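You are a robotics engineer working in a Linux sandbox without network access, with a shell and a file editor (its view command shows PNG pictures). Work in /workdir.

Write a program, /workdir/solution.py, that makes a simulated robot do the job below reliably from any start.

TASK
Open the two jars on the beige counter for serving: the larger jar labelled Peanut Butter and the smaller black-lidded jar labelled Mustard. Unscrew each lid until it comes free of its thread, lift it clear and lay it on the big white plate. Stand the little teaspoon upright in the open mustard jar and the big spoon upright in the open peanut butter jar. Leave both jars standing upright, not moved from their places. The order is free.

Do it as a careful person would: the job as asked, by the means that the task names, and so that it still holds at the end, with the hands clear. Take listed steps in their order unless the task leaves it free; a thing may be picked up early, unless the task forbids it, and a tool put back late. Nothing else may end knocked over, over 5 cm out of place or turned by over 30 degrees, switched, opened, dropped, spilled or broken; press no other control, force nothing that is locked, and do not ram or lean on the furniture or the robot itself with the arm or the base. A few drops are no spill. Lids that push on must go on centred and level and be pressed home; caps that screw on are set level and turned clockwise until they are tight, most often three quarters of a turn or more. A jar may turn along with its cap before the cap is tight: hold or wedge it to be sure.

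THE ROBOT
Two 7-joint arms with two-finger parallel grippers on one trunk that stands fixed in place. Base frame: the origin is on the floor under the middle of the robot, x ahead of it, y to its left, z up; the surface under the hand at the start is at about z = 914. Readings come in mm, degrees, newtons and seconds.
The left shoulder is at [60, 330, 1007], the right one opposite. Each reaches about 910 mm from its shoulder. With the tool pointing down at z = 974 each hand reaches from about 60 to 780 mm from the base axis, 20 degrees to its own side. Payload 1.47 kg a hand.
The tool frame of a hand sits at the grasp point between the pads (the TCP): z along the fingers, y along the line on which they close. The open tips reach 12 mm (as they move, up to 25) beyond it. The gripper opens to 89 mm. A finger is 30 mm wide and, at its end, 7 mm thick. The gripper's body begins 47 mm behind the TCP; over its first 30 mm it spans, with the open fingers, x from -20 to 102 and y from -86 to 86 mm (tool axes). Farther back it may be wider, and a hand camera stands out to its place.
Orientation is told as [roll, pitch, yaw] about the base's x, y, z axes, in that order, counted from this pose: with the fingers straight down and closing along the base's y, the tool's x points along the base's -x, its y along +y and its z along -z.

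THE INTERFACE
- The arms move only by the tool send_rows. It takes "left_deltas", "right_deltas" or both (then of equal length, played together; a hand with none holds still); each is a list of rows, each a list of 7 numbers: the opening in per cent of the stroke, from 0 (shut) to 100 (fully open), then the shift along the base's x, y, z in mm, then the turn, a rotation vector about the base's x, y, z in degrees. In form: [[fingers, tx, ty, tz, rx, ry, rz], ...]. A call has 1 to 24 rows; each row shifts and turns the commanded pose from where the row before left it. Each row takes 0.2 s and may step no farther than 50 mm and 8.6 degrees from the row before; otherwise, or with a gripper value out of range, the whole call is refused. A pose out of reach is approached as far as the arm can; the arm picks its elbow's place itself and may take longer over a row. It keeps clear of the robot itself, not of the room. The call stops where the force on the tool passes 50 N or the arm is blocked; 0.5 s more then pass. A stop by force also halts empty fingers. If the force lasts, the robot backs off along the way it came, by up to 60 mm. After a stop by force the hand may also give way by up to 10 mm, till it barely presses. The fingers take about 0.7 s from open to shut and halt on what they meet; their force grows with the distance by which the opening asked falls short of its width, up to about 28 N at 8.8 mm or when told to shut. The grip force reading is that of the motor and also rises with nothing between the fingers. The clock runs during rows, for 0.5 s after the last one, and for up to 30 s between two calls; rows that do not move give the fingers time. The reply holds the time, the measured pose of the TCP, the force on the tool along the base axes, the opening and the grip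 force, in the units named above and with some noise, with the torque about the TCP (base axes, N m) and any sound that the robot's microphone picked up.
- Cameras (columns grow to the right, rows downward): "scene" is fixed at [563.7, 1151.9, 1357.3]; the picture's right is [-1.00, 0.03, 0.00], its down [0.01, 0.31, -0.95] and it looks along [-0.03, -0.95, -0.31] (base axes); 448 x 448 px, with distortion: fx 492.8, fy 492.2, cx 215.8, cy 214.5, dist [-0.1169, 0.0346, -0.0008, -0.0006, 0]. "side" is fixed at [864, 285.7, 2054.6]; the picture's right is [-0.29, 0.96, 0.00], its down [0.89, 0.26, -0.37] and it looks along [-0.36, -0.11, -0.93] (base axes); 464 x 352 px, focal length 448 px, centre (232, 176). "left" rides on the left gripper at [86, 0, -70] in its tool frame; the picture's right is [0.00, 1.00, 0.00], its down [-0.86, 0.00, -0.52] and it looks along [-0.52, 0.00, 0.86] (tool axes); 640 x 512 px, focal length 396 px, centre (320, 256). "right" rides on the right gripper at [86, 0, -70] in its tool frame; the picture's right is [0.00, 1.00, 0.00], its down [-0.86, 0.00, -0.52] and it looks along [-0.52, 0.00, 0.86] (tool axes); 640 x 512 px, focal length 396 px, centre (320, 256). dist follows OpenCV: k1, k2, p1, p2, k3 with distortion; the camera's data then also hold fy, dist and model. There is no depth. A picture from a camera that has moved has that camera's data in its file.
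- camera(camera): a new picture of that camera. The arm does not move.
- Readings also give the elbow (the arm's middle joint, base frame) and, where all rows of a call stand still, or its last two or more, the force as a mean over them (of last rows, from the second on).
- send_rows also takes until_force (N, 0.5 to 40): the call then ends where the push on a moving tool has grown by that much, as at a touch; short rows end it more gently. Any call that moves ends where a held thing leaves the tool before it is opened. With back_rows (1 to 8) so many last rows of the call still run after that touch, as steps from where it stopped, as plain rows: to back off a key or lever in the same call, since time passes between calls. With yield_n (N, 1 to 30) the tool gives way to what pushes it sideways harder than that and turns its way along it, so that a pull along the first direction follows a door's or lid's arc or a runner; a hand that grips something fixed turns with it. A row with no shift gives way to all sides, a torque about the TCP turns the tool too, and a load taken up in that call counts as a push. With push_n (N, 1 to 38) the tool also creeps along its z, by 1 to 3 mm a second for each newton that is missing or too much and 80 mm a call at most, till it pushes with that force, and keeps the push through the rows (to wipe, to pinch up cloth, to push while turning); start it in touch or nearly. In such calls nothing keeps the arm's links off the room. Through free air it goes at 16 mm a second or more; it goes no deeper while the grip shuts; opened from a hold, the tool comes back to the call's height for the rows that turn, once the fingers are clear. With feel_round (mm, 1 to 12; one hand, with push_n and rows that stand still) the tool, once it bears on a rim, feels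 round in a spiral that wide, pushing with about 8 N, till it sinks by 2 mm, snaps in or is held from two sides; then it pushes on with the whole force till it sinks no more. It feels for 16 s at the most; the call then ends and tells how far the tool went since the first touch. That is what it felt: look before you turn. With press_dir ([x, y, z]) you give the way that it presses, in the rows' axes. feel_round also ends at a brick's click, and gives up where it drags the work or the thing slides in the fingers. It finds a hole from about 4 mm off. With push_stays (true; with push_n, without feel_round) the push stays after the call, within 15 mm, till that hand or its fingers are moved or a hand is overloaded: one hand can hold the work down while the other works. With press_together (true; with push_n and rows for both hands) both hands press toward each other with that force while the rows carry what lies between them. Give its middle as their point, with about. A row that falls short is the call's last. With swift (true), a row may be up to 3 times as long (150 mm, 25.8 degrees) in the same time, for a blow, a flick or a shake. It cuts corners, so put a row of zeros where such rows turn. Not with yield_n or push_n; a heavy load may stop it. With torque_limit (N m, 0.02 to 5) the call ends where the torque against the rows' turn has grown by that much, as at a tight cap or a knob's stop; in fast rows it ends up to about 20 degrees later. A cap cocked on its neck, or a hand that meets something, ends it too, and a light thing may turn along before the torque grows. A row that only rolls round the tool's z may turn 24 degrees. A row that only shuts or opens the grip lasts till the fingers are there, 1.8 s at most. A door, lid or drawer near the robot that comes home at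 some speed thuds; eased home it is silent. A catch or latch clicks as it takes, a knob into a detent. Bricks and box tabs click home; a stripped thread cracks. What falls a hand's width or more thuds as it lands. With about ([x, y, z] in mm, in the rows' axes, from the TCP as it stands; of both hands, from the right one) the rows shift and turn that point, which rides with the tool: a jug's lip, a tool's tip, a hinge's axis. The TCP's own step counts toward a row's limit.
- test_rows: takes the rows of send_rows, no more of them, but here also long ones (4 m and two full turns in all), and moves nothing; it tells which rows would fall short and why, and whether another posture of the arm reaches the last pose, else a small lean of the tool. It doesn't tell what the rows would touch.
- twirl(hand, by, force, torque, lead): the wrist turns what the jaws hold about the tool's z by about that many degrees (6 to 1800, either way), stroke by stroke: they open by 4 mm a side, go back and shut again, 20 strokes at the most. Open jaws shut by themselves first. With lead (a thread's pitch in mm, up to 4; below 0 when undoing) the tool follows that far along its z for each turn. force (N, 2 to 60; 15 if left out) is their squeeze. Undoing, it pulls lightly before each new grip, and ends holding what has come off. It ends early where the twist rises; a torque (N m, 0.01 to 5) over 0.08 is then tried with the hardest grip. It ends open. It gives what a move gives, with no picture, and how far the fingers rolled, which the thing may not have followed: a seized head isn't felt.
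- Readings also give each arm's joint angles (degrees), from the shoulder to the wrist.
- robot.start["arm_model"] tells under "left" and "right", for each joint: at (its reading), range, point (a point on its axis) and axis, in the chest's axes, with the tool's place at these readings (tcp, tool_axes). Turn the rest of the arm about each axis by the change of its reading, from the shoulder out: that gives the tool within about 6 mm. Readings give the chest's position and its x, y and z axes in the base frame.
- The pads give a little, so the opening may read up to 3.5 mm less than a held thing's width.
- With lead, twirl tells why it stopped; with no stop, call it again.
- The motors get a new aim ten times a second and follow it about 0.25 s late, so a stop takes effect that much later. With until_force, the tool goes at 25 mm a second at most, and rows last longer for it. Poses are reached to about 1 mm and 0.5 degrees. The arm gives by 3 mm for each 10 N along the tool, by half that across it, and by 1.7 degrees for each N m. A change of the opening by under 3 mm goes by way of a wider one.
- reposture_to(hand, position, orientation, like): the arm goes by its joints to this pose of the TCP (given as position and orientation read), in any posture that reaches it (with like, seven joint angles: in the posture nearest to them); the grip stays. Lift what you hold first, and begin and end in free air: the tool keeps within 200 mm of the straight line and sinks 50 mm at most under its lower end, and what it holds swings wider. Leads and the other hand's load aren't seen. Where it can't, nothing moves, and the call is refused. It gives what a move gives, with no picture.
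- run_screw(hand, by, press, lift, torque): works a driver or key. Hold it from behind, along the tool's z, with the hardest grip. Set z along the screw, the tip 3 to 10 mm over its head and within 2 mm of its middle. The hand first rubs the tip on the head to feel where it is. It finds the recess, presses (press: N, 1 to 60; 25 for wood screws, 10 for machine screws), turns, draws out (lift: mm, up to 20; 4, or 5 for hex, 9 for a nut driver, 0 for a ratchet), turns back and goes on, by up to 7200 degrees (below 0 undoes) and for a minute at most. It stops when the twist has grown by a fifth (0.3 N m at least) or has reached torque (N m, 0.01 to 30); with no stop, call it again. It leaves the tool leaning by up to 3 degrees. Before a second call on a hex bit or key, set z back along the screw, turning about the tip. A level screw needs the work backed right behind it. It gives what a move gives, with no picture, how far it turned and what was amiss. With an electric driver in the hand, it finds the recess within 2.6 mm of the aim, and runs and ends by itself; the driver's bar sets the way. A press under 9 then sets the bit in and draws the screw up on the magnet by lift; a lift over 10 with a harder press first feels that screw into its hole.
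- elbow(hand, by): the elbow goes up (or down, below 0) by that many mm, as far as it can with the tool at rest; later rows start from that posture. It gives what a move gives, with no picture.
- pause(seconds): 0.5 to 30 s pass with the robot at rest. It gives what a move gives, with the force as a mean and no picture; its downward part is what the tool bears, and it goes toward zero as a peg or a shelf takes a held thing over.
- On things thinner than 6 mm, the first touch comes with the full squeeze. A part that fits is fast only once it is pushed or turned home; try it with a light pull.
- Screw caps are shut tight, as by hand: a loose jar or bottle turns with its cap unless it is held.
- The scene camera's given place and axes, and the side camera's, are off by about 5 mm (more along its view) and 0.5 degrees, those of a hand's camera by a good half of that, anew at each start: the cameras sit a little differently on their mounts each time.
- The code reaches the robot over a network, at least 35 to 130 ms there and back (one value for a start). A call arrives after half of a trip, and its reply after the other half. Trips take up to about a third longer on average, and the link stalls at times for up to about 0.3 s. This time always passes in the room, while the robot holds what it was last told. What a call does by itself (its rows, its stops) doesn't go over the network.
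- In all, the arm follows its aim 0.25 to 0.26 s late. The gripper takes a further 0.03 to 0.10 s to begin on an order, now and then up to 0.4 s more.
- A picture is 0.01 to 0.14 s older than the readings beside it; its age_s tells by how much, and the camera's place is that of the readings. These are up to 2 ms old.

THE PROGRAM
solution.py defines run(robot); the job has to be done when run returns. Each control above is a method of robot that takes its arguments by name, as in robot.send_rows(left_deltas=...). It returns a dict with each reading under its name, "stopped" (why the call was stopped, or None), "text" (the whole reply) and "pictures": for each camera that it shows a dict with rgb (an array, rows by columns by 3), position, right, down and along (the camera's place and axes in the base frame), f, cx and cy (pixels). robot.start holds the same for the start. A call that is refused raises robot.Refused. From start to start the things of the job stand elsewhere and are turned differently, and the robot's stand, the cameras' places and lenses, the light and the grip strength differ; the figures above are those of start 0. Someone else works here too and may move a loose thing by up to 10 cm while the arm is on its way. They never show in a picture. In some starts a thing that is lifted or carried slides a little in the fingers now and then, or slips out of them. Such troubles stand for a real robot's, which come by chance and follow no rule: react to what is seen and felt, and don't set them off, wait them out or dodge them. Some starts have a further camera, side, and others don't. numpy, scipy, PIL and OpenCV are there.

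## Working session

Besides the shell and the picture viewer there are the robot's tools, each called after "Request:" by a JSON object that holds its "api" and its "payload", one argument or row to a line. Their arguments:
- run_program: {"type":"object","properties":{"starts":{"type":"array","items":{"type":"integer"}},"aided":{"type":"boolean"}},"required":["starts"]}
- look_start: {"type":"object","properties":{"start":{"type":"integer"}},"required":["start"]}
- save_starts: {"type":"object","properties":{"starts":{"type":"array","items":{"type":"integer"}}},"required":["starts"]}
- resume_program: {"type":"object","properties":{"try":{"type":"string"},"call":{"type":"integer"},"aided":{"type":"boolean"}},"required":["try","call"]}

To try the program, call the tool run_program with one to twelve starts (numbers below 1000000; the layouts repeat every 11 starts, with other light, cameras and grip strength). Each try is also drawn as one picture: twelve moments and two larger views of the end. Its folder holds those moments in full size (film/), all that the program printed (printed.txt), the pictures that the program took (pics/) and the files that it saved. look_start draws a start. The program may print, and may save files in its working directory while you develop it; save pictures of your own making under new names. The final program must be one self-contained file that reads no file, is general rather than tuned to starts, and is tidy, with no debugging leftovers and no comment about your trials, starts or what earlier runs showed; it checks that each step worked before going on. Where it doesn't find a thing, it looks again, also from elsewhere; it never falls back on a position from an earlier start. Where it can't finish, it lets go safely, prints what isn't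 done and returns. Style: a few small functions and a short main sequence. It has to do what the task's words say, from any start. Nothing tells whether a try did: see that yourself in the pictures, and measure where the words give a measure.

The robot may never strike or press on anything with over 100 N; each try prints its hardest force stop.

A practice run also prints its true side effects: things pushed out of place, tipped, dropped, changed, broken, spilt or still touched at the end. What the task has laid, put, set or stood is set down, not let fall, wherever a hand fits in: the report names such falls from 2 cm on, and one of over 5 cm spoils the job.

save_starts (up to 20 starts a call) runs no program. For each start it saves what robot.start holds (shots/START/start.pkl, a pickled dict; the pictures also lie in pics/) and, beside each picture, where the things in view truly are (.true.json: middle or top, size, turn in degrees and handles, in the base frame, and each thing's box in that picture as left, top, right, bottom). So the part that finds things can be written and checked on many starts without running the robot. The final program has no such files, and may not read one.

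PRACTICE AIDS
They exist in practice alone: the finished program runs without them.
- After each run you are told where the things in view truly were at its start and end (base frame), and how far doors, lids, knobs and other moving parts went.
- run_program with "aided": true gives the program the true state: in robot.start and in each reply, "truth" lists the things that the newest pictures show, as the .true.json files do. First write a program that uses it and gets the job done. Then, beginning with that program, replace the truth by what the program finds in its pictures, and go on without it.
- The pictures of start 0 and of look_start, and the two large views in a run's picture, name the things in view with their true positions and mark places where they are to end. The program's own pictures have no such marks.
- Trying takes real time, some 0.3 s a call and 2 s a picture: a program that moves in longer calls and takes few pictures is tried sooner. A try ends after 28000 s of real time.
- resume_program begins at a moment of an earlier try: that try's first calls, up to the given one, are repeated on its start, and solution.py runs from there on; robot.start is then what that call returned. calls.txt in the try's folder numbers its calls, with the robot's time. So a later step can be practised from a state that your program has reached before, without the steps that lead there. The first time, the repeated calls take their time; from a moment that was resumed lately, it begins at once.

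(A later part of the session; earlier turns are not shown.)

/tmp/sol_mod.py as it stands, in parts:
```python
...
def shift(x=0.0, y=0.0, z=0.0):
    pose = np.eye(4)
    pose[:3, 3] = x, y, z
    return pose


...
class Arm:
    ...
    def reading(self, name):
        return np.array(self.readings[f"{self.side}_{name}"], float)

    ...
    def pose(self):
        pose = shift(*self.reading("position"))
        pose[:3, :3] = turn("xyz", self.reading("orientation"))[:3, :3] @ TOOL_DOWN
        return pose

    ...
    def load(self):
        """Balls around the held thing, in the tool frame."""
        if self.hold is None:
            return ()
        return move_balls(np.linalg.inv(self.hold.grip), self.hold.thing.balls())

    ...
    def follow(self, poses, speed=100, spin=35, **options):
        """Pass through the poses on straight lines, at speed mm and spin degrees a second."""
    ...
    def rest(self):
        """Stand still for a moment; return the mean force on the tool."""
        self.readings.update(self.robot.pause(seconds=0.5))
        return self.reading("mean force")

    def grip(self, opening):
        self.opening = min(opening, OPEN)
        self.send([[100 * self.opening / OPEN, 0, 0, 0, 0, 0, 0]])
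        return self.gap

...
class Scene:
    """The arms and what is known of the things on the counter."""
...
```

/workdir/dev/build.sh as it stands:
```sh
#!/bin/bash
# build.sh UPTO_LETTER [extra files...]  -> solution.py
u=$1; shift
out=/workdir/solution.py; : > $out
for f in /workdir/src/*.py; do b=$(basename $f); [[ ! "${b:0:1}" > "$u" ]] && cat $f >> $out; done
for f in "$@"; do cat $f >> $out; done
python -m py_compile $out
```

Request:
{"api": "run_program", "payload": {
  "starts": [2,4],
  "aided": true
}}

```text
start 2: the program ran to its end; ended at 303 s after 179 calls; force stops 0; side effects: none; picture: runs/017_start2/film.png
truly, at the start (base frame, mm): peanut butter jar middle [351.0, -162.0, 969.0], turned 34.0 degrees; dinner plate middle [751.0, 63.0, 926.0], turned 77.0 degrees; mustard jar middle [392.0, -295.0, 957.0], turned 21.0 degrees; teaspoon middle [630.0, -485.0, 921.0], turned 171.0 degrees; spoon middle [536.0, 195.0, 923.0], turned 104.0 degrees; lid middle [351.0, -162.0, 1017.0], turned 34.0 degrees; lid middle [392.0, -295.0, 997.0], turned 21.0 degrees
truly, at the end (base frame, mm): peanut butter jar middle [352.0, -162.0, 969.0], turned 34.0 degrees; dinner plate middle [751.0, 63.0, 926.0], turned 77.0 degrees; mustard jar middle [391.0, -294.0, 957.0], turned 21.0 degrees; teaspoon middle [378.0, -286.0, 986.0], turned -37.0 degrees; spoon middle [340.0, -172.0, 1000.0], turned 44.0 degrees
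.7]
   stroke M [-0.01  0.03 -0.04] F [ 0.3  0.7 -0.4] gap 50.5 [('must', 21.0, [392.0, -294.0, 957.0]), ('lid', -159.0, [392.0, -294.0, 999.0])]
   touch left [ 389.2 -292.6 1021.2]
   stroke M [-0.05  0.02 -0.02] F [ 2.2  0.6 -0.1] gap 50.4 [('must', 21.0, [391.0, -294.0, 957.0]), ('lid', -99.0, [391.0, -294.0, 1000.0])]
   touch left [ 389.  -293.4 1021.7]
   stroke M [ 0.01  0.   -0.01] F [ 0.3 -0.6  0.6] gap 51.0 [('must', 21.0, [391.0, -294.0, 957.0]), ('lid', -39.0, [391.0, -294.0, 1000.0])]
[101] unscrew mustard jar ->  cpu 5.5 
   touch left [748.6  17.  949.1]
[114] put_down left [751.0, 16.0, 6.0, 330.0] ->  cpu 0.1 z 1039.1 gap 88.3
[114] lay_lid left ->  cpu 0.3 z 1039.1 gap 88.3
[114] plan_unscrewing peanut butter jar -> <right [90, 45] merit -25.4><left [260, 16] merit -9.8> cpu 6.6 
   stroke M [-0.03  0.07 -0.06] F [-2.7 -0.9  3.7] gap 72.1 [('pean', 34.0, [350.0, -163.0, 969.0]), ('lid', 93.0, [350.0, -163.0, 1018.0])]
   touch right [ 352.4 -166.5 1031.6]
   stroke M [-0.07  0.29 -0.09] F [-1.3 -1.   0.8] gap 72.9 [('pean', 34.0, [351.0, -162.0, 969.0]), ('lid', 153.0, [351.0, -162.0, 1019.0])]
   touch right [ 353.  -165.4 1033.6]
   stroke M [-0.01  0.02 -0.01] F [-2.5 -0.2  0.7] gap 73.8 [('pean', 34.0, [351.0, -162.0, 969.0]), ('lid', -147.0, [351.0, -162.0, 1019.0])]
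   touch right [ 353.2 -166.4 1033.1]
   stroke M [-0.07  0.02 -0.05] F [-3.6  0.6  2.5] gap 72.5 [('pean', 34.0, [352.0, -162.0, 969.0]), ('lid', -88.0, [352.0, -162.0, 1020.0])]
   touch right [ 353.8 -165.8 1034.6]
   stroke M [-0.02  0.   -0.01] F [-0.4  0.2 -0.1] gap 73.1 [('pean', 34.0, [351.0, -162.0, 969.0]), ('lid', -28.0, [351.0, -162.0, 1022.0])]
[195] unscrew peanut butter jar ->  cpu 7.4 
   touch right [780.3  76.3 944.2]
[212] put_down right [783.0, 80.0, 6.0, 45.0] ->  cpu 0.1 z 1032.1 gap 87.1
[212] lay_lid right ->  cpu 0.6 z 1032.1 gap 87.1
   touch right [ 662.3 -489.8  938.9]
[228] pick_up <right [630.0, -485.0, 0.0, 171.0] merit -1.3> hold teaspoon ->  cpu 0.2 
   in hand off [-0.1  0.6 -0.2] tilt 90
   touch right [ 397.7 -297.8 1021.3]
   stands [([378.0, -286.0, 986.0], 80)]
[256] stand_spoon mustard jar right ->  cpu 1.1 z 1046.0 gap 88.9
   touch left [544.8 162.8 939.1]
[270] pick_up <left [536.0, 195.0, 0.0, 104.0] merit -1.6> hold big spoon ->  cpu 0.2 
   in hand off [-2.3  0.1  0.8] tilt 90
   touch left [ 354.6 -158.9 1047.5]
   stands [([340.0, -172.0, 1000.0], 62)]
[296] stand_spoon peanut butter jar left ->  cpu 1.0 z 1070.5 gap 88.5

start 4: the program crashed; ended at 330 s after 218 calls; force stops 0; side effects: peanut butter jar/cap is still touched; picture: runs/017_start4/film.png
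truly, at the start (base frame, mm): peanut butter jar middle [564.0, 266.0, 969.0], turned -27.0 degrees; dinner plate middle [879.0, 240.0, 926.0], turned 161.0 degrees; mustard jar middle [533.0, 101.0, 957.0], turned -16.0 degrees; teaspoon middle [573.0, -97.0, 921.0], turned 12.0 degrees; spoon middle [521.0, 456.0, 923.0], turned -90.0 degrees; lid middle [533.0, 101.0, 997.0], turned -16.0 degrees; lid middle [564.0, 266.0, 1017.0], turned -27.0 degrees
truly, at the end (base frame, mm): peanut butter jar middle [566.0, 268.0, 969.0], turned -24.0 degrees; dinner plate middle [880.0, 240.0, 926.0], turned 161.0 degrees; mustard jar middle [533.0, 102.0, 957.0], turned -15.0 degrees; teaspoon middle [573.0, -97.0, 921.0], turned 12.0 degrees; spoon middle [521.0, 456.0, 923.0], turned -90.0 degrees; lid middle [499.0, 0.0, 1013.0], turned -11.0 degrees; utensil drawer middle [586.0, 112.0, 751.0], slid to 0.0 (shut 0.0, open 380.0); salt shaker middle [850.0, -35.0, 958.0], turned -90.0 degrees
truly, parts that move: utensil drawer slides from 0 (shut) to 380 (open) mm: 0 at the start, 0 to 0 on the way, 0 at the end; cutlery drawer slides from 0 (shut) to 380 (open) mm: 0 at the start, 0 to 0 on the way, 0 at the end
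 something on its way.
[230] recover  ->  cpu 1.0 
   touch left [898.3 213.5 966.3]
[239] put_down  left [906.0, 216.0, 6.0, 15.0] !! Trouble('the left hand met something on its way')
[239] lay_lid  left !! Trouble('the left hand met something on its way')
Trouble: the left hand met something on its way.
[253] recover  ->  cpu 1.0 
   touch left [889.4 267.4 978.8]
[261] put_down  left [895.0, 273.0, 6.0, 30.0] !! Trouble('the left hand met something on its way')
[261] lay_lid  left !! Trouble('the left hand met something on its way')
Trouble: the left hand met something on its way.
[277] recover  ->  cpu 1.0 
   touch left [887.9 268.3 978.6]
[285] put_down  left [895.0, 273.0, 6.0, 30.0] !! Trouble('the left hand met something on its way')
[285] lay_lid  left !! Trouble('the left hand met something on its way')
Trouble: the left hand met something on its way.
[299] recover  ->  cpu 1.0 
   touch left [882.2 210.9 965.8]
[307] put_down  left [888.0, 205.0, 6.0, 315.0] !! Trouble('the left hand met something on its way')
[307] lay_lid  left !! Trouble('the left hand met something on its way')
Trouble: the left hand met something on its way.
[322] recover  ->  cpu 0.8 
   touch left [494.7  -6.  960. ]
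[330] put_down  left [500.0, 0.0, 0.0, 45.0] !! Trouble('the left hand met something on its way')
[330] set_aside  left !! Trouble('the left hand met something on its way')
Traceback (most recent call last):
  File "solution.py", line 998, in run
    pursue(scene, work_on_lid, jar, lambda: scene.on_plate(jar.lid))
    ~~~~~~^^^^^^^^^^^^^^^^^^^^^^^^^^^^^^^^^^^^^^^^^^^^^^^^^^^^^^^^^^
  File "solution.py", line 992, in pursue
    set_aside(scene, arm)
    ~~~~~~~~~^^^^^^^^^^^^
  File "solution.py", line 1062, in g
    try: r=f(*a,**k)
           ~^^^^^^^^
  File "solution.py", line 707, in set_aside
    put_down(scene, arm, plan.choice)
    ~~~~~~~~^^^^^^^^^^^^^^^^^^^^^^^^^
  File "solution.py", line 1062, in g
    try: r=f(*a,**k)
           ~^^^^^^^^
  File "solution.py", line 693, in put_down
    feel_to(arm, grip, beyond=15, slack=12)
    ~~~~~~~^^^^^^^^^^^^^^^^^^^^^^^^^^^^^^^^
  File "solution.py", line 651, in feel_to
    raise Trouble(f"the {arm.side} hand met something on its way")
<run_path>.Trouble: the left hand met something on its way
```

```bash
cd /workdir; cut -c1-220 runs/017_start4/printed.txt | head -50; head -8 runs/017_start2/printed.txt | cut -c1-220; cat /tmp/f_pert.txt | cut -c1-250
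```

```text
[18] recover  ->  cpu 0.8 
[18] plan_unscrewing mustard jar -> <left [270, 45] merit -32.5><right [90, 24] merit -14.0> cpu 5.6 
   stroke M [-0.07  0.02 -0.06] F [-1.5 -3.5  2.5] gap 50.4 [('must', -15.0, [533.0, 101.0, 957.0]), ('lid', 44.0, [533.0, 101.0, 998.0])]
   touch left [ 528.3  108.5 1019.1]
   stroke M [ 0.09  0.05 -0.06] F [-3.4  0.3 -0.5] gap 51.0 [('must', -15.0, [533.0, 101.0, 957.0]), ('lid', 105.0, [533.0, 101.0, 998.0])]
   touch left [ 529.4  108.6 1019.5]
   stroke M [ 0.01  0.08 -0.02] F [-1.4  0.8 -0.2] gap 50.4 [('must', -15.0, [533.0, 101.0, 959.0]), ('lid', 165.0, [533.0, 101.0, 1001.0])]
   touch left [ 529.3  108.1 1021.9]
   stroke M [ 0.08 -0.01 -0.03] F [-0.2  1.7 -0.5] gap 50.3 [('must', -15.0, [533.0, 101.0, 959.0]), ('lid', -135.0, [533.0, 101.0, 1002.0])]
   touch left [ 529.   108.3 1022.3]
   stroke M [-0.01 -0.02  0.01] F [ 1.   0.6 -0.9] gap 51.0 [('must', -15.0, [533.0, 102.0, 960.0]), ('lid', -74.0, [533.0, 102.0, 1003.0])]
[101] unscrew mustard jar ->  cpu 6.1 
   touch left [892.4 280.7 946.7]
[115] put_down left [900.0, 283.0, 6.0, 15.0] ->  cpu 0.1 z 1037.9 gap 88.6
[115] lay_lid left ->  cpu 0.4 z 1037.9 gap 88.6
[115] plan_unscrewing peanut butter jar -> <left [285, 35] merit -45.1><right [110, 24] merit -25.1> cpu 2.7 
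   stroke M [ 0.06  0.11 -0.11] F [-5.2  0.5  4.4] gap 72.1 [('pean', -26.0, [565.0, 267.0, 969.0]), ('lid', 33.0, [565.0, 267.0, 1018.0])]
   touch left [ 558.   273.3 1031.6]
   stroke M [-0.02  0.08 -0.15] F [-3.   0.5 -3.3] gap 73.9 [('pean', -26.0, [566.0, 266.0, 969.0]), ('lid', 94.0, [566.0, 266.0, 1019.0])]
   touch left [ 560.1  272.3 1032. ]
   stroke M [ 0.   -0.02 -0.11] F [-2.1 -1.6 -1.2] gap 73.3 [('pean', -25.0, [565.0, 267.0, 969.0]), ('lid', 154.0, [565.0, 267.0, 1020.0])]
   touch left [ 559.9  272.  1033.2]
   stroke M [ 0.02  0.08 -0.04] F [-2.9  1.7  2. ] gap 72.3 [('pean', -26.0, [566.0, 266.0, 969.0]), ('lid', -147.0, [566.0, 266.0, 1020.0])]
   touch left [ 559.   273.5 1035.7]
   stroke M [-0.01  0.01 -0.06] F [-0.3  0.1  1. ] gap 73.3 [('pean', -26.0, [566.0, 267.0, 970.0]), ('lid', -87.0, [566.0, 266.0, 1023.0])]
[198] unscrew peanut butter jar ->  cpu 3.6 
   touch left [839.8 221.2 965.9]
[215] put_down  left [846.0, 225.0, 6.0, 30.0] !! Trouble('the left hand met something on its way')
[215] lay_lid  left !! Trouble('the left hand met something on its way')
Trouble: the left hand met something on its way.
[230] recover  ->  cpu 1.0 
   touch left [898.3 213.5 966.3]
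[239] put_down  left [906.0, 216.0, 6.0, 15.0] !! Trouble('the left hand met something on its way')
[239] lay_lid  left !! Trouble('the left hand met something on its way')
Trouble: the left hand met something on its way.
[253] recover  ->  cpu 1.0 
   touch left [889.4 267.4 978.8]
[261] put_down  left [895.0, 273.0, 6.0, 30.0] !! Trouble('the left hand met something on its way')
[261] lay_lid  left !! Trouble('the left hand met something on its way')
Trouble: the left hand met something on its way.
[277] recover  ->  cpu 1.0 
   touch left [887.9 268.3 978.6]
[285] put_down  left [895.0, 273.0, 6.0, 30.0] !! Trouble('the left hand met something on its way')
[285] lay_lid  left !! Trouble('the left hand met something on its way')
Trouble: the left hand met something on its way.
[299] recover  ->  cpu 1.0 
   touch left [882.2 210.9 965.8]
[307] put_down  left [888.0, 205.0, 6.0, 315.0] !! Trouble('the left hand met something on its way')
[307] lay_lid  left !! Trouble('the left hand met something on its way')
Trouble: the left hand met something on its way.
[18] recover  ->  cpu 0.9 
[18] plan_unscrewing mustard jar -> <left [300, 60] merit -26.7><right [120, 16] merit -16.9> cpu 5.0 
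   stroke M [ 0.02  0.08 -0.04] F [0.2 0.4 2.8] gap 50.8 [('must', 21.0, [392.0, -295.0, 957.0]), ('lid', 80.0, [392.0, -295.0, 998.0])]
   touch left [ 389.3 -293.2 1020.1]
   stroke M [-0.06 -0.02 -0.03] F [ 1.3 -0.7  0.7] gap 50.7 [('must', 21.0, [392.0, -294.0, 957.0]), ('lid', 141.0, [392.0, -294.0, 998.0])]
   touch left [ 389.3 -292.4 1020.7]
   stroke M [-0.01  0.03 -0.04] F [ 0.3  0.7 -0.4] gap 50.5 [('must', 21.0, [392.0, -294.0, 957.0]), ('lid', -159.0, [392.0, -294.0, 999.0])]
   touch left [ 389.2 -292.6 1021.2]
seed 11 lids [True, True] spoons 2 time 239 calls 140 cpu 24 armroom 14 limit 27  aside 0 shift 1 {}
seed 12 lids [True, False] spoons 1 time 150 calls 96 cpu 38 armroom 14 limit 18  aside 0 shift 0 {'there is no way to unscrew the orange lid.': 5}
seed 13 lids [True, True] spoons 2 time 197 calls 118 cpu 18 armroom 11 limit 18  aside 0 shift 0 {}
seed 14 lids [True, True] spoons 2 time 216 calls 126 cpu 16 armroom 8 limit 19  aside 0 shift 0 {}
seed 15 lids [True, True] spoons 2 time 231 calls 130 cpu 14 armroom 15 limit 14  aside 0 shift 0 {}
seed 16 lids [True, True] spoons 2 time 238 calls 144 cpu 25 armroom 13 limit 16  aside 0 shift 1 {}
seed 17 lids [True, True] spoons 2 time 217 calls 125 cpu 16 armroom 6 limit 21  aside 0 shift 0 {}
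seed 18 lids [True, True] spoons 2 time 228 calls 137 cpu 25 armroom 15 limit 26  aside 0 shift 1 {}
seed 19 lids [True, True] spoons 2 time 230 calls 130 cpu 20 armroom 8 limit 24  aside 0 shift 0 {}
seed 20 lids [True, True] spoons 2 time 209 calls 120 cpu 16 armroom 1 limit 20 ['follow:289', 'glide:296', 'unscrew:813', 'work_on_lid:848'] aside 0 shift 0 {}
seed 21 lids [True, True] spoons 2 time 221 calls 134 cpu 22 armroom 6 limit 12  aside 0 shift 1 {}
seed 22 lids [True, True] spoons 2 time 207 calls 120 cpu 17 armroom 14 limit 31  aside 0 shift 0 {}
seed 23 lids [True, True] spoons 2 time 245 calls 143 cpu 22 armroom 14 limit 6  aside 0 shift 1 {}
seed 24 lids [True, True] spoons 2 time 202 calls 122 cpu 19 armroom 14 limit 22  aside 0 shift 0 {}
seed 25 lids [True, True] spoons 2 time 215 calls 128 cpu 16 armroom 5 limit 11  aside 0 shift 0 {}
seed 26 lids [True, True] spoons 2 time 218 calls 127 cpu 18 armroom 6 limit 19  aside 0 shift 0 {}
seed 27 lids [True, True] spoons 2 time 258 calls 155 cpu 23 armroom 11 limit 15  aside 0 shift 2 {}
seed 28 lids [True, True] spoons 2 time 235 calls 137 cpu 14 armroom 14 limit 12  aside 0 shift 1 {}
seed 29 lids [True, True] spoons 2 time 234 calls 141 cpu 26 armroom 15 limit 13  aside 0 shift 1 {}
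seed 30 lids [True, True] spoons 2 time 224 calls 126 cpu 17 armroom 14 limit 13  aside 0 shift 0 {}
seed 31 lids [True, True] spoons 2 time 218 calls 129 cpu 13 armroom 15 limit 25  aside 0 shift 0 {}
seed 32 lids [True, True] spoons 2 time 229 calls 140 cpu 14 armroom 6 limit 17  aside 0 shift 1 {}
seed 33 lids [True, True] spoons 2 time 207 calls 124 cpu 13 armroom 11 limit 12  aside 0 shift 0 {}
seed 34 lids [True, False] spoons 1 time 151 calls 97 cpu 31 armroom 14 limit 30  aside 0 shift 0 {'there is no way to unscrew the orange lid.': 5}
seed 35 lids [True, True] spoons 2 time 212 calls 123 cpu 17 armroom 14 limit 20  aside 0 shift 0 {}
seed 36 lids [True, True] spoons 2 time 207 calls 123 cpu 17 armroom 5 limit 25  aside 0 shift 0 {}
seed 37 lids [True, False] spoons 1 time 151 calls 94 cpu 30 armroom 11 limit 37  aside 0 shift 0 {'there is no way to unscrew the orange lid.': 5}
seed 38 lids [True, True] spoons 2 time 263 calls 161 cpu 36 armroom 11 limit 17  aside 0 shift 2 {}
seed 39 lids [True, True] spoons 2 time 218 calls 122 cpu 23 armroom 11 limit 12  aside 0 shift 0 {}
seed 40 lids [True, True] spoons 2 time 218 calls 127 cpu 33 armroom 11 limit 29  aside 0 shift 0 {}
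seed 41 lids [True, True] spoons 2 time 219 calls 127 cpu 19 armroom 13 limit 14  aside 0 shift 0 {}
seed 42 lids [True, True] spoons 2 time 211 calls 124 cpu 17 armroom 11 limit 12  aside 0 shift 0 {}
seed 43 lids [True, True] spoons 2 time 225 calls 139 cpu 21 armroom 15 limit 31  aside 0 shift 1 {}
seed 44 lids [True, True] spoons 2 time 228 calls 137 cpu 22 armroom 11 limit 25  aside 0 shift 1 {}
seed 45 lids [True, True] spoons 2 time 240 calls 139 cpu 22 armroom 15 limit 11  aside 0 shift 1 {}
seed 46 lids [True, True] spoons 2 time 216 calls 130 cpu 20 armroom 15 limit 14  aside 0 shift 0 {}
seed 47 lids [True, True] spoons 2 time 210 calls 123 cpu 16 armroom 8 limit 16  aside 0 shift 0 {}
seed 48 lids [True, True] spoons 2 time 226 calls 131 cpu 20 armroom 6 limit 18  aside 0 shift 0 {}
seed 49 lids [True, True] spoons 2 time 255 calls 157 cpu 42 armroom 13 limit 12  aside 0 shift 2 {}
seed 50 lids [True, True] spoons 2 time 224 calls 137 cpu 19 armroom 14 limit 31  aside 0 shift 1 {}
seed 51 lids [True, True] spoons 2 time 244 calls 142 cpu 27 armroom 13 limit 13  aside 0 shift 1 {}
seed 52 lids [True, True] spoons 2 time 222 calls 130 cpu 13 armroom 13 limit 14  aside 0 shift 0 {}
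seed 53 lids [True, True] spoons 2 time 216 calls 123 cpu 11 armroom 14 limit 20  aside 0 shift 0 {}
seed 54 lids [True, True] spoons 2 time 221 calls 134 cpu 12 armroom 11 limit 27  aside 0 shift 1 {}
```

View /workdir/runs/017_start2/film.png

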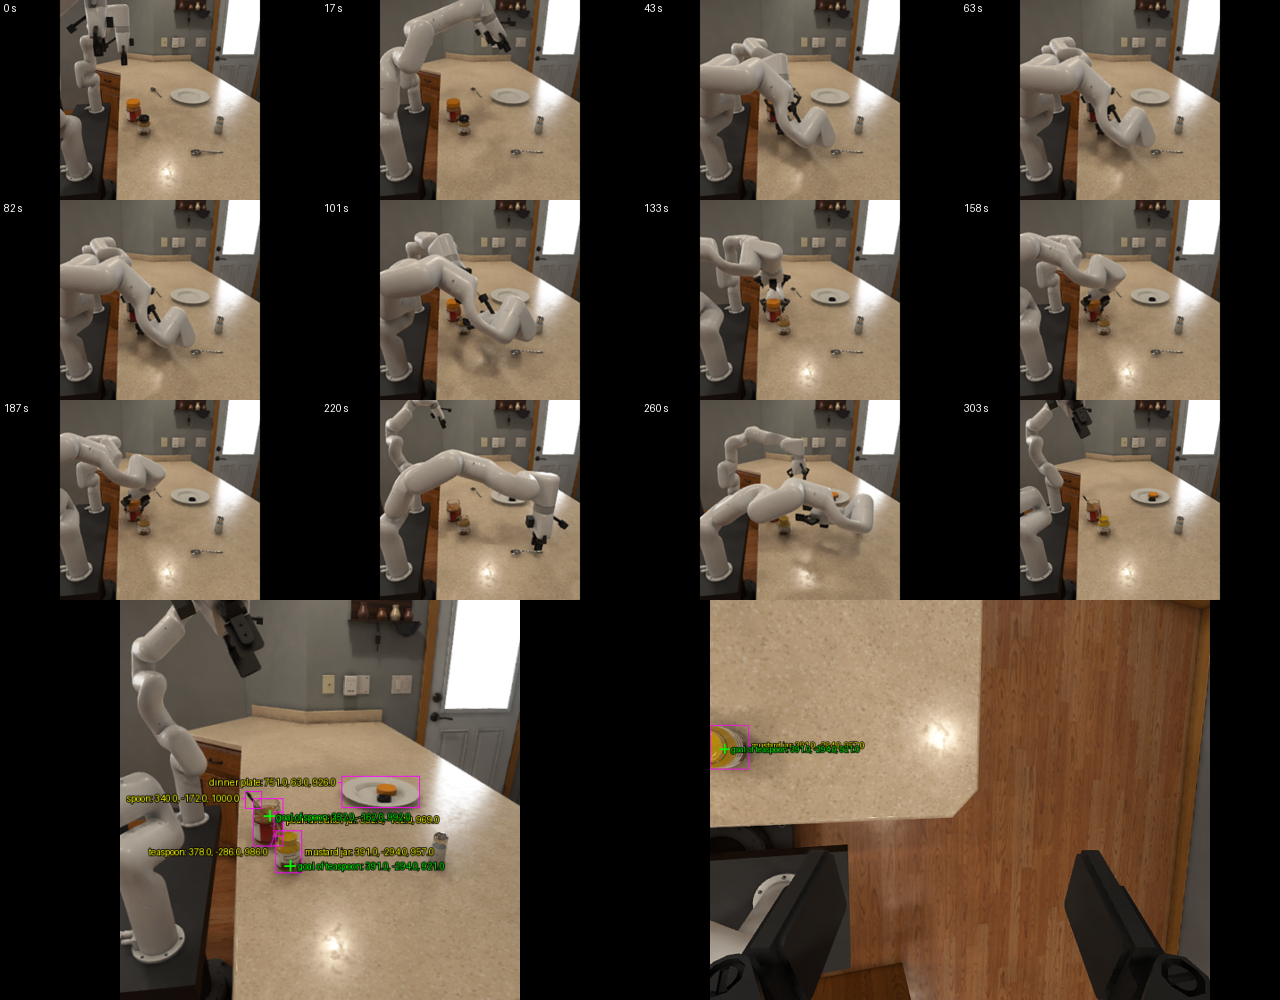

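View /workdir/runs/017_start4/film.png

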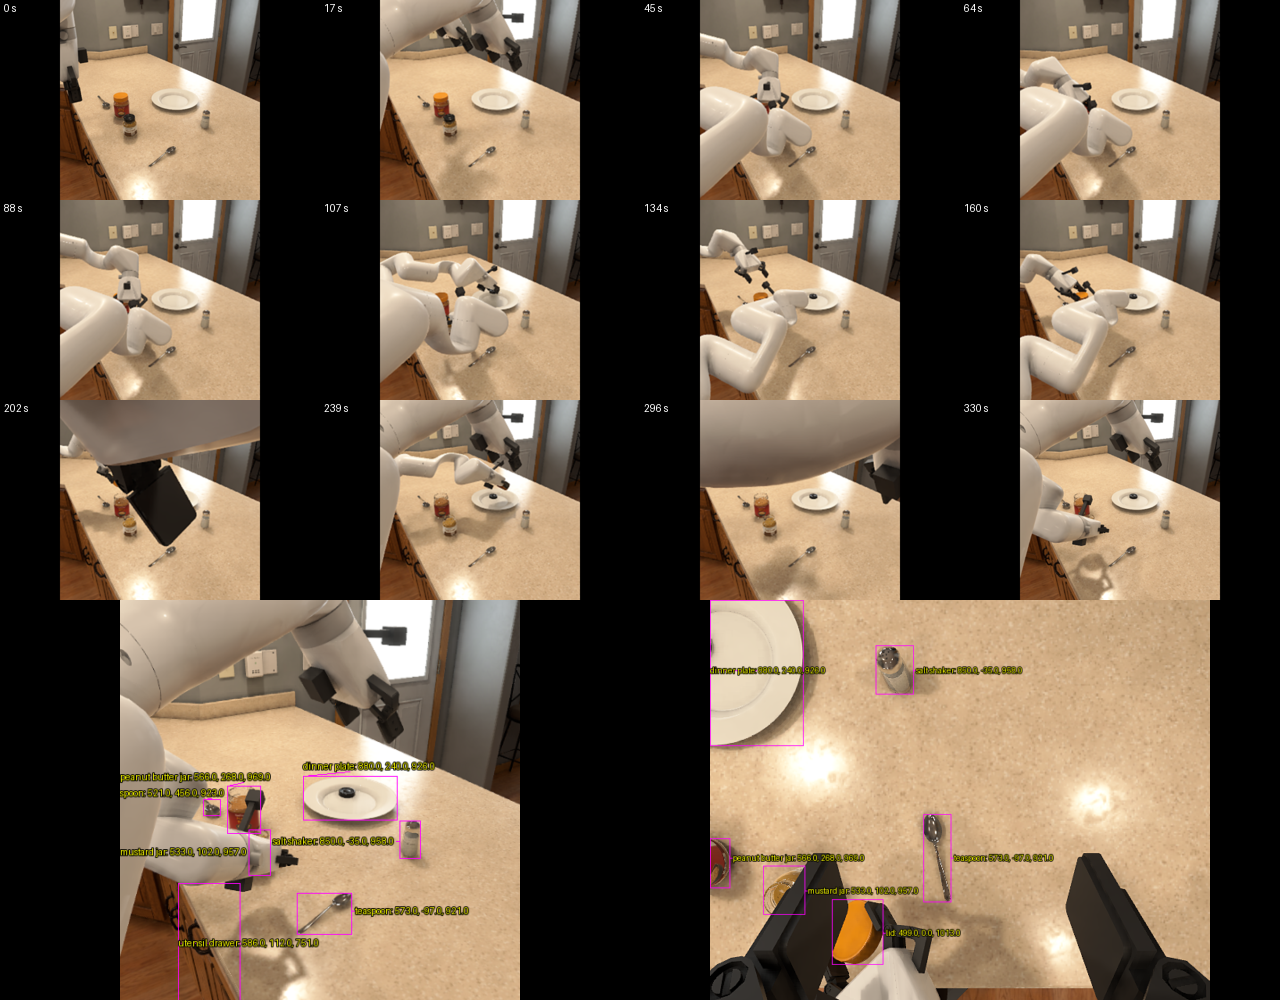

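```bash
cd /workdir; ls runs/017_start4/pics | grep png; cat > dev/showlog.py <<'E'
import sys,pickle,cv2,numpy as np
L=pickle.load(open(sys.argv[1]+'/log.pkl','rb'))['log']
idx=[int(a) for a in sys.argv[2:]] or range(len(L))
ims=[]
for i in idx:
    p=L[i]; im=cv2.imdecode(p['png'],1)[...,::-1].copy()
    if len(idx)>6: im=cv2.resize(im,(400,320),interpolation=cv2.INTER_AREA)
    cv2.putText(im,f"{i} {p['side']} {p['by'][0]} {p['readings']['time']:.0f}",(3,14),0,.5,(0,255,0),1); ims.append(im)
c=4 if len(idx)>6 else 3 if len(idx)>4 else 2
while len(ims)%c: ims.append(ims[0]*0)
cv2.imwrite('/tmp/m.png',np.vstack([np.hstack(ims[i:i+c]) for i in range(0,len(ims),c)]))
E
python dev/showlog.py runs/017_start4 $(seq 0 19); python - <<'E'
import pickle
L=pickle.load(open('/workdir/runs/017_start4/log.pkl','rb'))['log']
for i,p in enumerate(L): print(i,p['side'],p['by'][0],p['readings']['time'],[(t['centre'],t.get('tilt')) for t in p['truth'] if t['name']=='lid' and max(t['size'])>60],p['readings']['left_position'],p['readings']['left_finger_gap'])
for s in range(20):
    st=pickle.load(open(f'/workdir/shots/{s}/start.pkl','rb')); print(s,[round(x) for x in st['pictures']['scene']['position']],[round(x) for x in st['pictures']['side']['position']] if 'side' in st['pictures'] else None)
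E
```

```text
000_left.png
000_right.png
000_scene.png
000_side.png
006_left.png
010_right.png
013_left.png
017_right.png
023_left.png
029_left.png
075_left.png
084_left.png
092_left.png
098_left.png
145_left.png
154_left.png
157_right.png
161_left.png
164_right.png
167_left.png
176_left.png
179_right.png
182_left.png
186_right.png
189_left.png
198_left.png
201_right.png
204_left.png
207_right.png
211_left.png
219_left.png
222_right.png
226_left.png
229_right.png
232_left.png
241_left.png
244_right.png
247_left.png
250_right.png
0 left look_down 6.2 [([564.0, 266.0, 1017.0], 0)] [582.4, 420.0, 1289.2] 88.8
1 right look_down 10.6 [([564.0, 266.0, 1017.0], 0)] [582.4, 420.1, 1289.3] 88.8
2 left look_down 14.1 [([564.0, 266.0, 1017.0], 0)] [623.0, 130.9, 1289.9] 88.8
3 right look_down 17.8 [([564.0, 266.0, 1017.0], 0)] [623.2, 131.2, 1289.6] 88.8
4 left unscrew 32.9 [([564.0, 266.0, 1017.0], 0)] [533.2, 109.1, 1108.0] 88.8
5 left unscrew 41.3 [([564.0, 266.0, 1017.0], 0)] [533.2, 109.1, 1108.0] 88.8
6 left lay_lid 105.9 [([564.0, 266.0, 1017.0], 0)] [891.7, 280.5, 1038.5] 51.0
7 left put_down 114.8 [([564.0, 266.0, 1017.0], 0)] [891.4, 280.4, 1037.9] 88.6
8 left unscrew 128.5 [([564.0, 266.0, 1017.0], 0)] [561.9, 273.7, 1121.0] 88.6
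9 left unscrew 136.9 [([565.0, 267.0, 1018.0], 0)] [561.9, 273.6, 1121.1] 88.6
10 left lay_lid 210.9 [([845.0, 225.0, 1021.0], 44)] [838.9, 221.1, 1033.9] 72.9
11 left look_down 221.0 [([584.0, 421.0, 1275.0], 68)] [582.4, 420.7, 1289.9] 72.9
12 right look_down 223.7 [([584.0, 420.0, 1274.0], 68)] [582.2, 420.0, 1289.8] 72.9
13 left look_down 227.3 [([624.0, 131.0, 1275.0], 68)] [622.5, 130.9, 1289.9] 72.9
14 right look_down 230.4 [([624.0, 131.0, 1275.0], 68)] [622.5, 131.3, 1290.0] 72.9
15 left lay_lid 234.3 [([906.0, 216.0, 1020.0], 44)] [898.8, 213.8, 1033.7] 72.9
16 left look_down 244.0 [([584.0, 420.0, 1274.0], 68)] [582.4, 420.0, 1289.5] 72.9
17 right look_down 247.0 [([584.0, 420.0, 1274.0], 68)] [582.4, 419.6, 1289.6] 72.9
18 left look_down 250.6 [([624.0, 130.0, 1274.0], 68)] [623.1, 130.3, 1289.1] 72.9
19 right look_down 253.3 [([624.0, 131.0, 1274.0], 68)] [622.6, 130.8, 1289.3] 72.9
20 left lay_lid 257.5 [([894.0, 272.0, 1020.0], 44)] [887.6, 268.5, 1033.5] 72.9
21 left look_down 266.5 [([584.0, 420.0, 1275.0], 67)] [582.7, 419.7, 1289.8] 72.9
22 right look_down 270.1 [([584.0, 420.0, 1275.0], 67)] [582.4, 419.7, 1290.0] 72.9
23 left look_down 273.6 [([624.0, 131.0, 1274.0], 67)] [622.8, 131.0, 1289.2] 72.9
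24 right look_down 277.2 [([624.0, 131.0, 1273.0], 67)] [623.1, 131.2, 1288.8] 72.9
25 left lay_lid 281.2 [([894.0, 272.0, 1021.0], 44)] [887.9, 268.1, 1034.2] 72.9
26 left look_down 290.0 [([584.0, 419.0, 1275.0], 67)] [582.5, 419.4, 1289.9] 72.9
27 right look_down 293.6 [([584.0, 420.0, 1275.0], 67)] [582.8, 419.7, 1290.0] 72.9
28 left look_down 296.1 [([626.0, 142.0, 1275.0], 67)] [625.0, 142.7, 1290.0] 72.9
29 right look_down 299.0 [([626.0, 142.0, 1275.0], 67)] [625.0, 142.4, 1290.0] 72.9
30 left lay_lid 302.6 [([888.0, 205.0, 1021.0], 43)] [882.3, 209.7, 1034.3] 72.9
31 left look_down 313.3 [([584.0, 419.0, 1273.0], 67)] [583.2, 419.2, 1288.8] 72.9
32 right look_down 316.1 [([584.0, 419.0, 1273.0], 67)] [583.1, 419.5, 1289.0] 72.9
33 left look_down 319.0 [([625.0, 129.0, 1274.0], 67)] [623.4, 128.6, 1289.3] 72.9
34 right look_down 322.0 [([625.0, 129.0, 1274.0], 67)] [623.9, 129.3, 1289.4] 72.9
0 [564, 1152, 1357] [864, 286, 2055]
1 [822, -793, 1448] [779, 395, 2085]
2 [327, -985, 1410] [641, -152, 2064]
3 [985, -792, 1399] [529, 204, 2136]
4 [265, -545, 1440] [682, -63, 2001]
5 [665, 879, 1336] [766, -2, 2022]
6 [989, 1065, 1632] [404, -22, 2042]
7 [1314, -1398, 1402] [395, 56, 2090]
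8 [496, 860, 1370] [568, 154, 2073]
9 [1020, -802, 1479] [572, -205, 2084]
10 [508, 908, 1524] [720, 105, 2098]
11 [110, 1075, 1302] [180, 295, 2058]
12 [984, -715, 1467] [804, 8, 2108]
13 [820, -961, 1376] [488, -317, 2050]
14 [866, -854, 1336] [527, -250, 2078]
15 [409, -630, 1289] [917, -51, 1959]
16 [816, 856, 1270] [325, 194, 2004]
17 [579, 1230, 1388] [577, -61, 2051]
18 [991, -707, 1383] [676, 4, 2082]
19 [284, 803, 1449] [825, -130, 2054]
```

View /tmp/m.png

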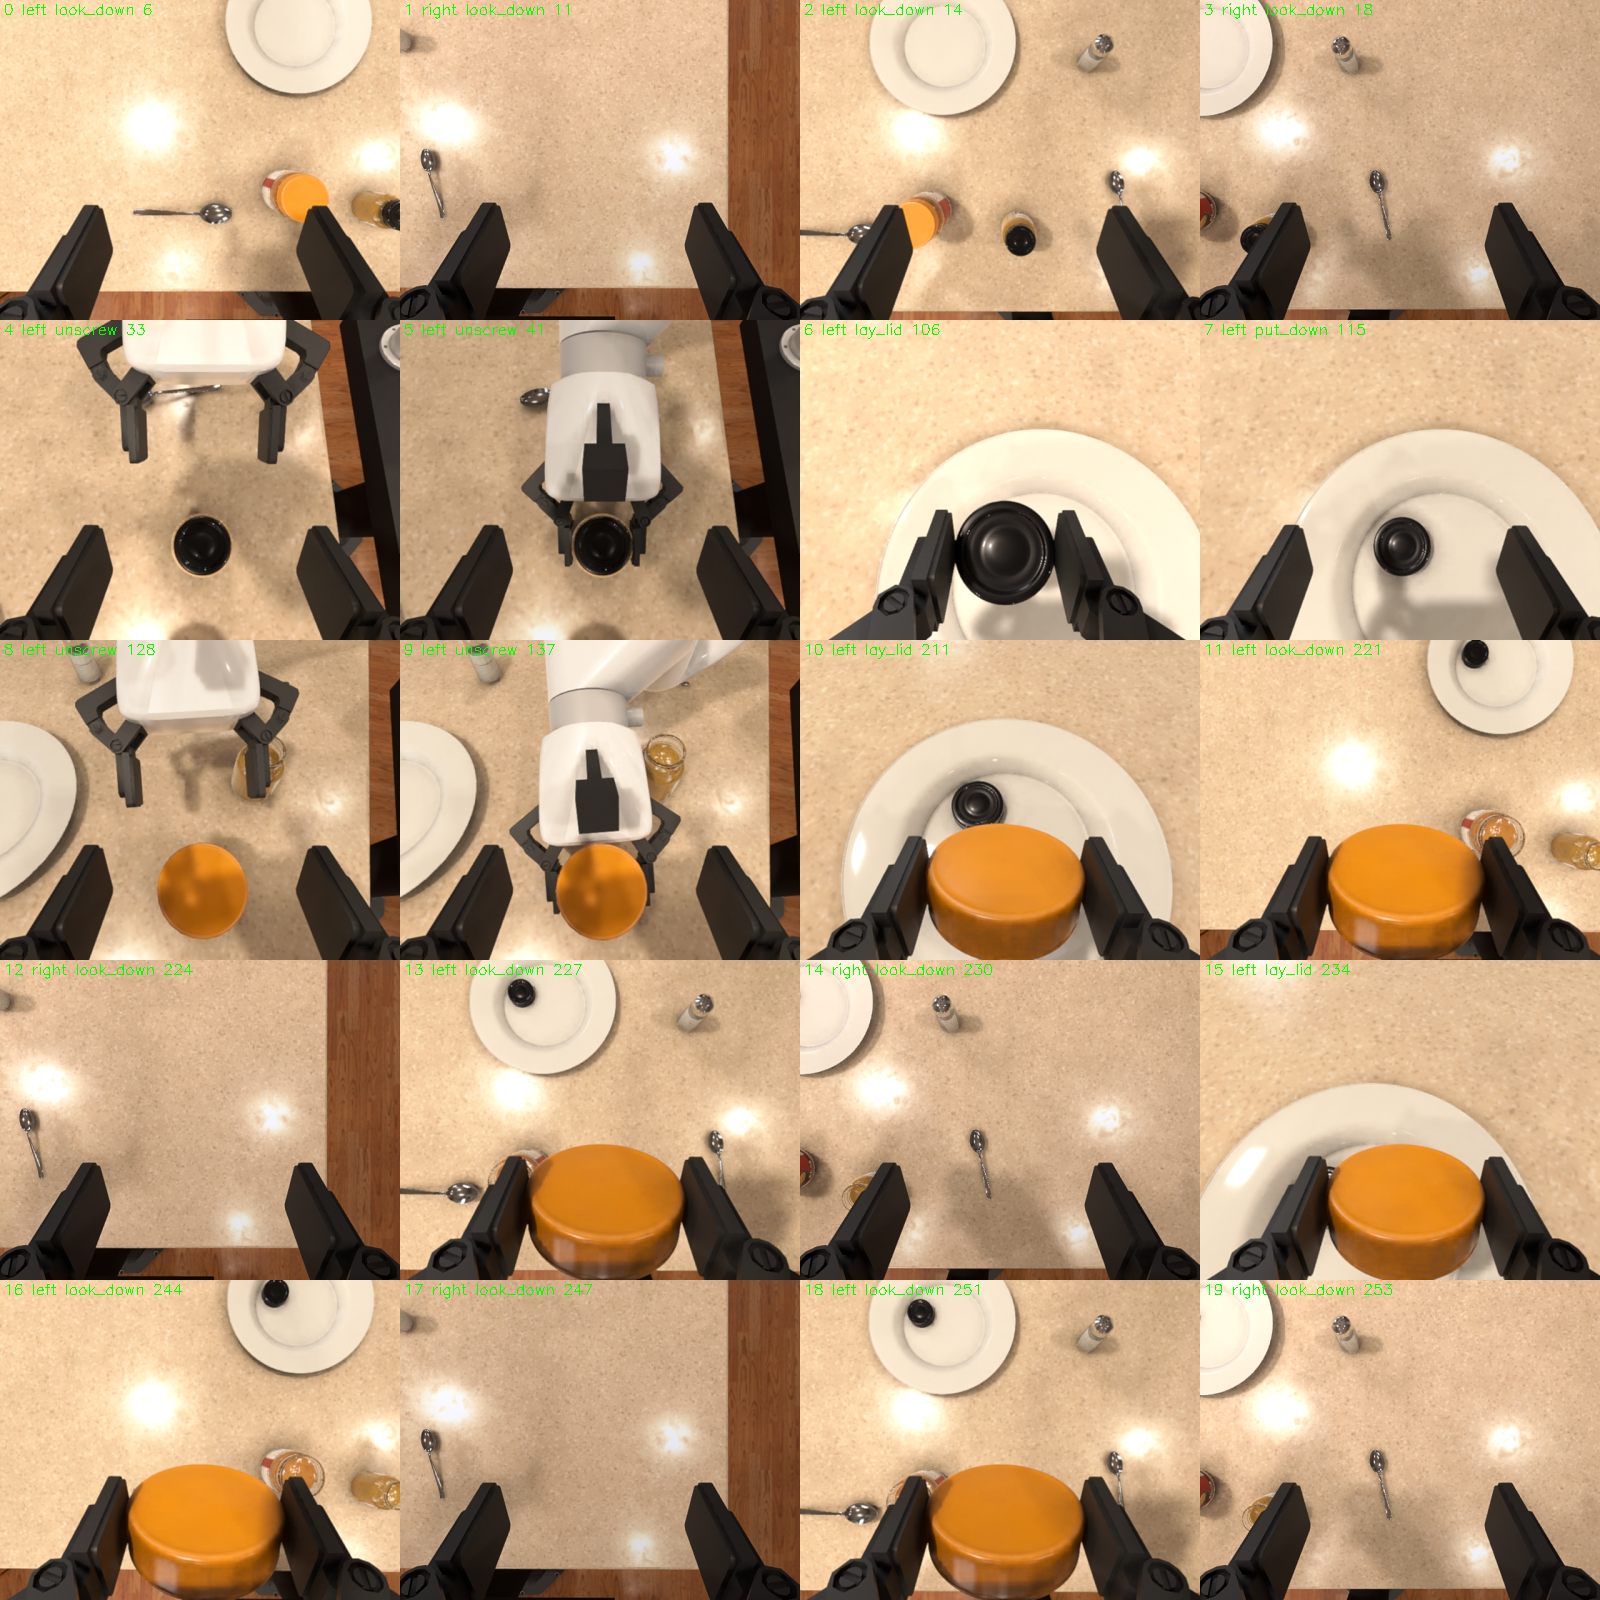

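```bash
cd /workdir; tail -32 runs/017_start2/calls.txt | cut -c1-200; python dev/showlog.py runs/017_start2 $(seq 4 17); grep -n "14[0-9] \|13[0-9] " runs/017_start4/calls.txt | cut -c1-160 | head -30
```

```text
148 254.5 s send_rows
149 255.6 s pause
150 255.7 s camera
151 259.6 s reposture_to
152 260.7 s pause
153 260.8 s camera
154 262.1 s send_rows
155 263.5 s send_rows
156 264.6 s pause
157 267.1 s send_rows
158 268.3 s send_rows
159 270.3 s send_rows
160 273.6 s reposture_to
161 274.6 s reposture_to
162 276.1 s reposture_to
163 277.1 s reposture_to
164 278.2 s pause
165 278.3 s camera
166 279.9 s send_rows
167 281.0 s pause
168 285.5 s send_rows
169 288.9 s send_rows
170 290.3 s send_rows
171 291.3 s send_rows
172 292.3 s send_rows
173 294.0 s send_rows
174 295.2 s send_rows
175 296.3 s pause
176 296.4 s camera
177 298.9 s reposture_to
178 300.6 s reposture_to
179 303.2 s reposture_to
130:130 227.3 s pause
131:131 227.4 s camera
132:132 229.3 s reposture_to
133:133 230.4 s pause
134:134 230.5 s camera
135:135 233.2 s reposture_to
136:136 234.3 s pause
137:137 234.4 s camera
138:138 235.8 s send_rows
139:139 237.3 s send_rows
140:140 239.0 s send_rows
141:141 239.8 s send_rows
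142:142 240.6 s send_rows
143:143 242.9 s reposture_to
144:144 244.0 s pause
145:145 244.1 s camera
146:146 245.9 s reposture_to
147:147 247.0 s pause
148:148 247.1 s camera
149:149 249.5 s reposture_to
```

View /tmp/m.png

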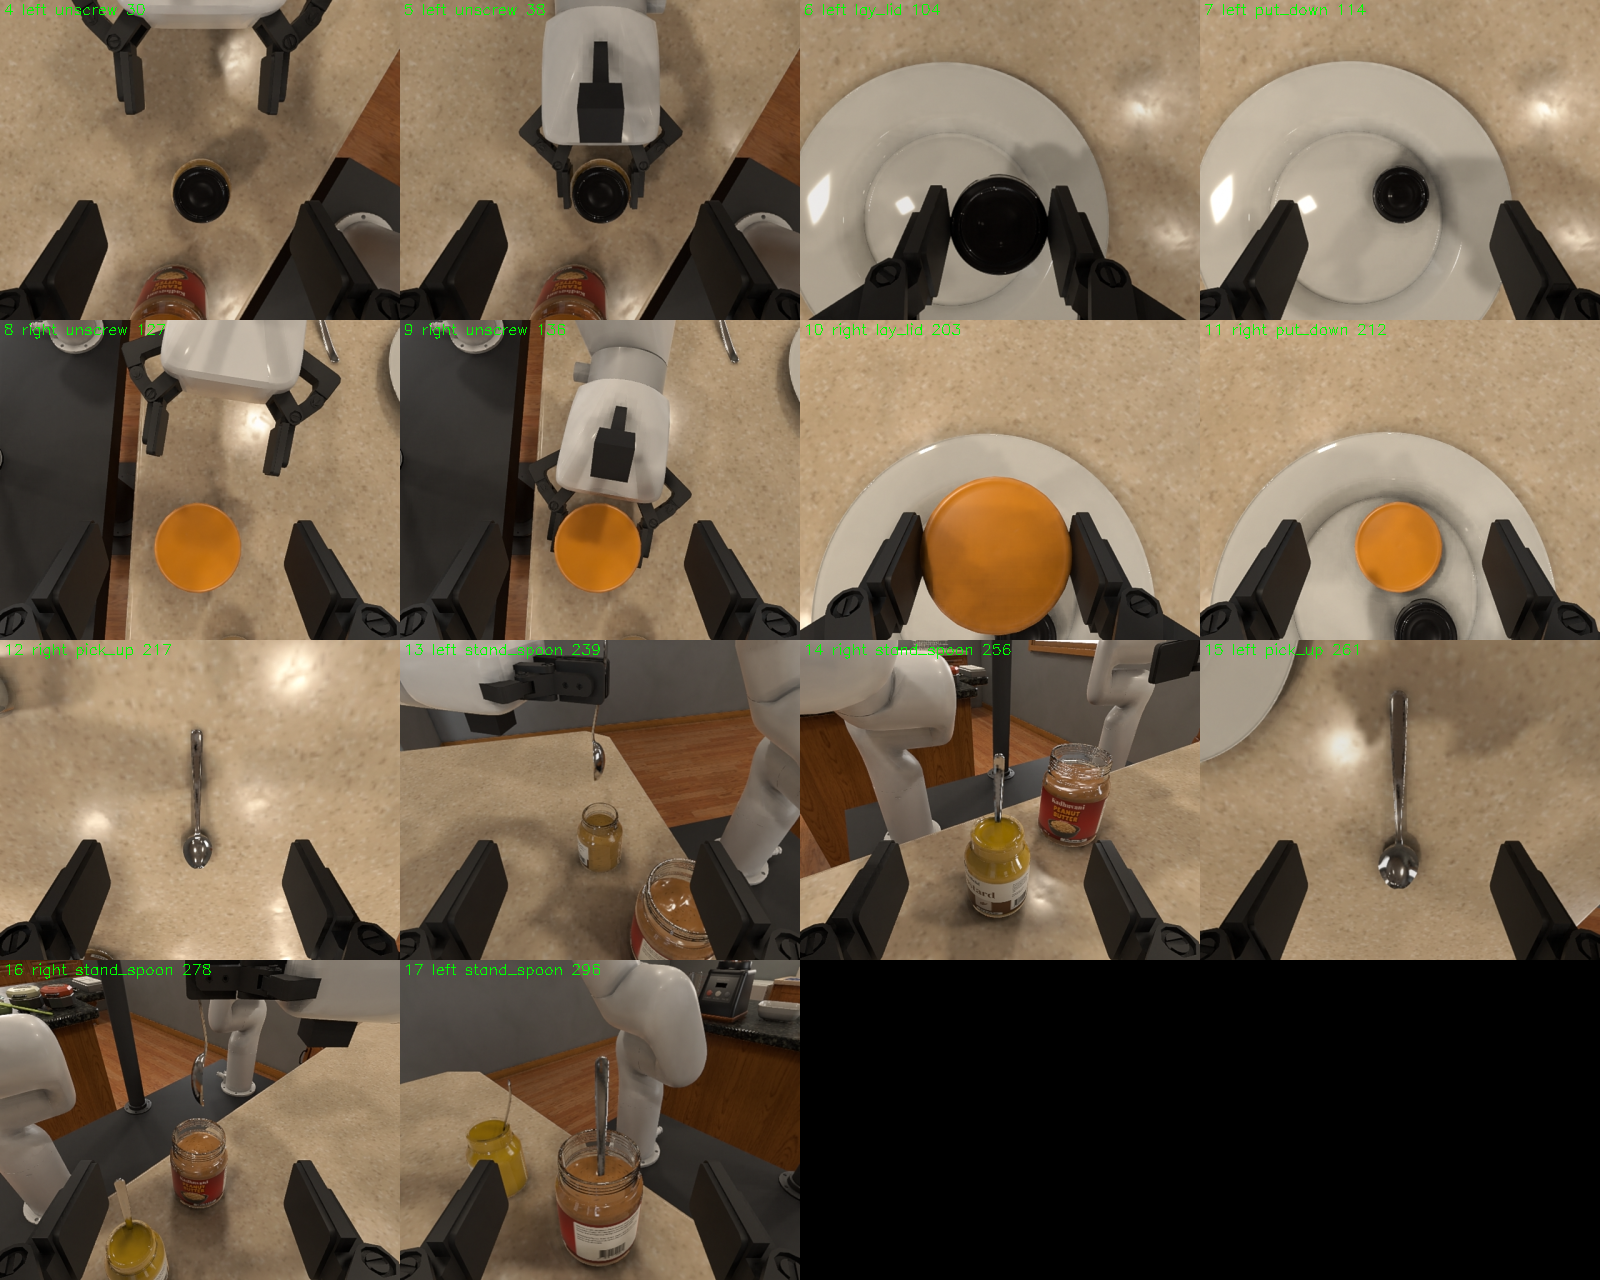

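```bash
cd /workdir; cat > dev/e2.py <<'E'
def run(robot):
    scene=Scene(robot); arm=scene.arms[0]; arm.opening=0
    def show(tag):
        t=[t for t in arm.readings['truth'] if t['name'] in('spoon','peanut butter jar')]
        print(tag,arm.readings['time'],arm.pose[:3,3].round(1),arm.reading('wrist_force'),arm.gap,[(x['centre'],x['tilt'],x['yaw']) for x in t])
    robot.camera(camera='left'); arm.rest(); print([t for t in arm.readings['truth'] if t['name']=='spoon']); print(arm.pose.round(3))
    show('low')
    arm.follow([shift(z=-16)@arm.pose],speed=20,until_force=3); show('touch')
    arm.rest(); show('rest')
    arm.grip(arm.gap+6); show('open')
    for i in range(6): arm.rest(); show('wait')
    arm.grip(arm.gap+14); show('open2')
    for i in range(3): arm.rest(); show('wait')
E
dev/build.sh g dev/st0.py dev/aided.py dev/trace.py dev/e2.py
```

```text
(no output)
```

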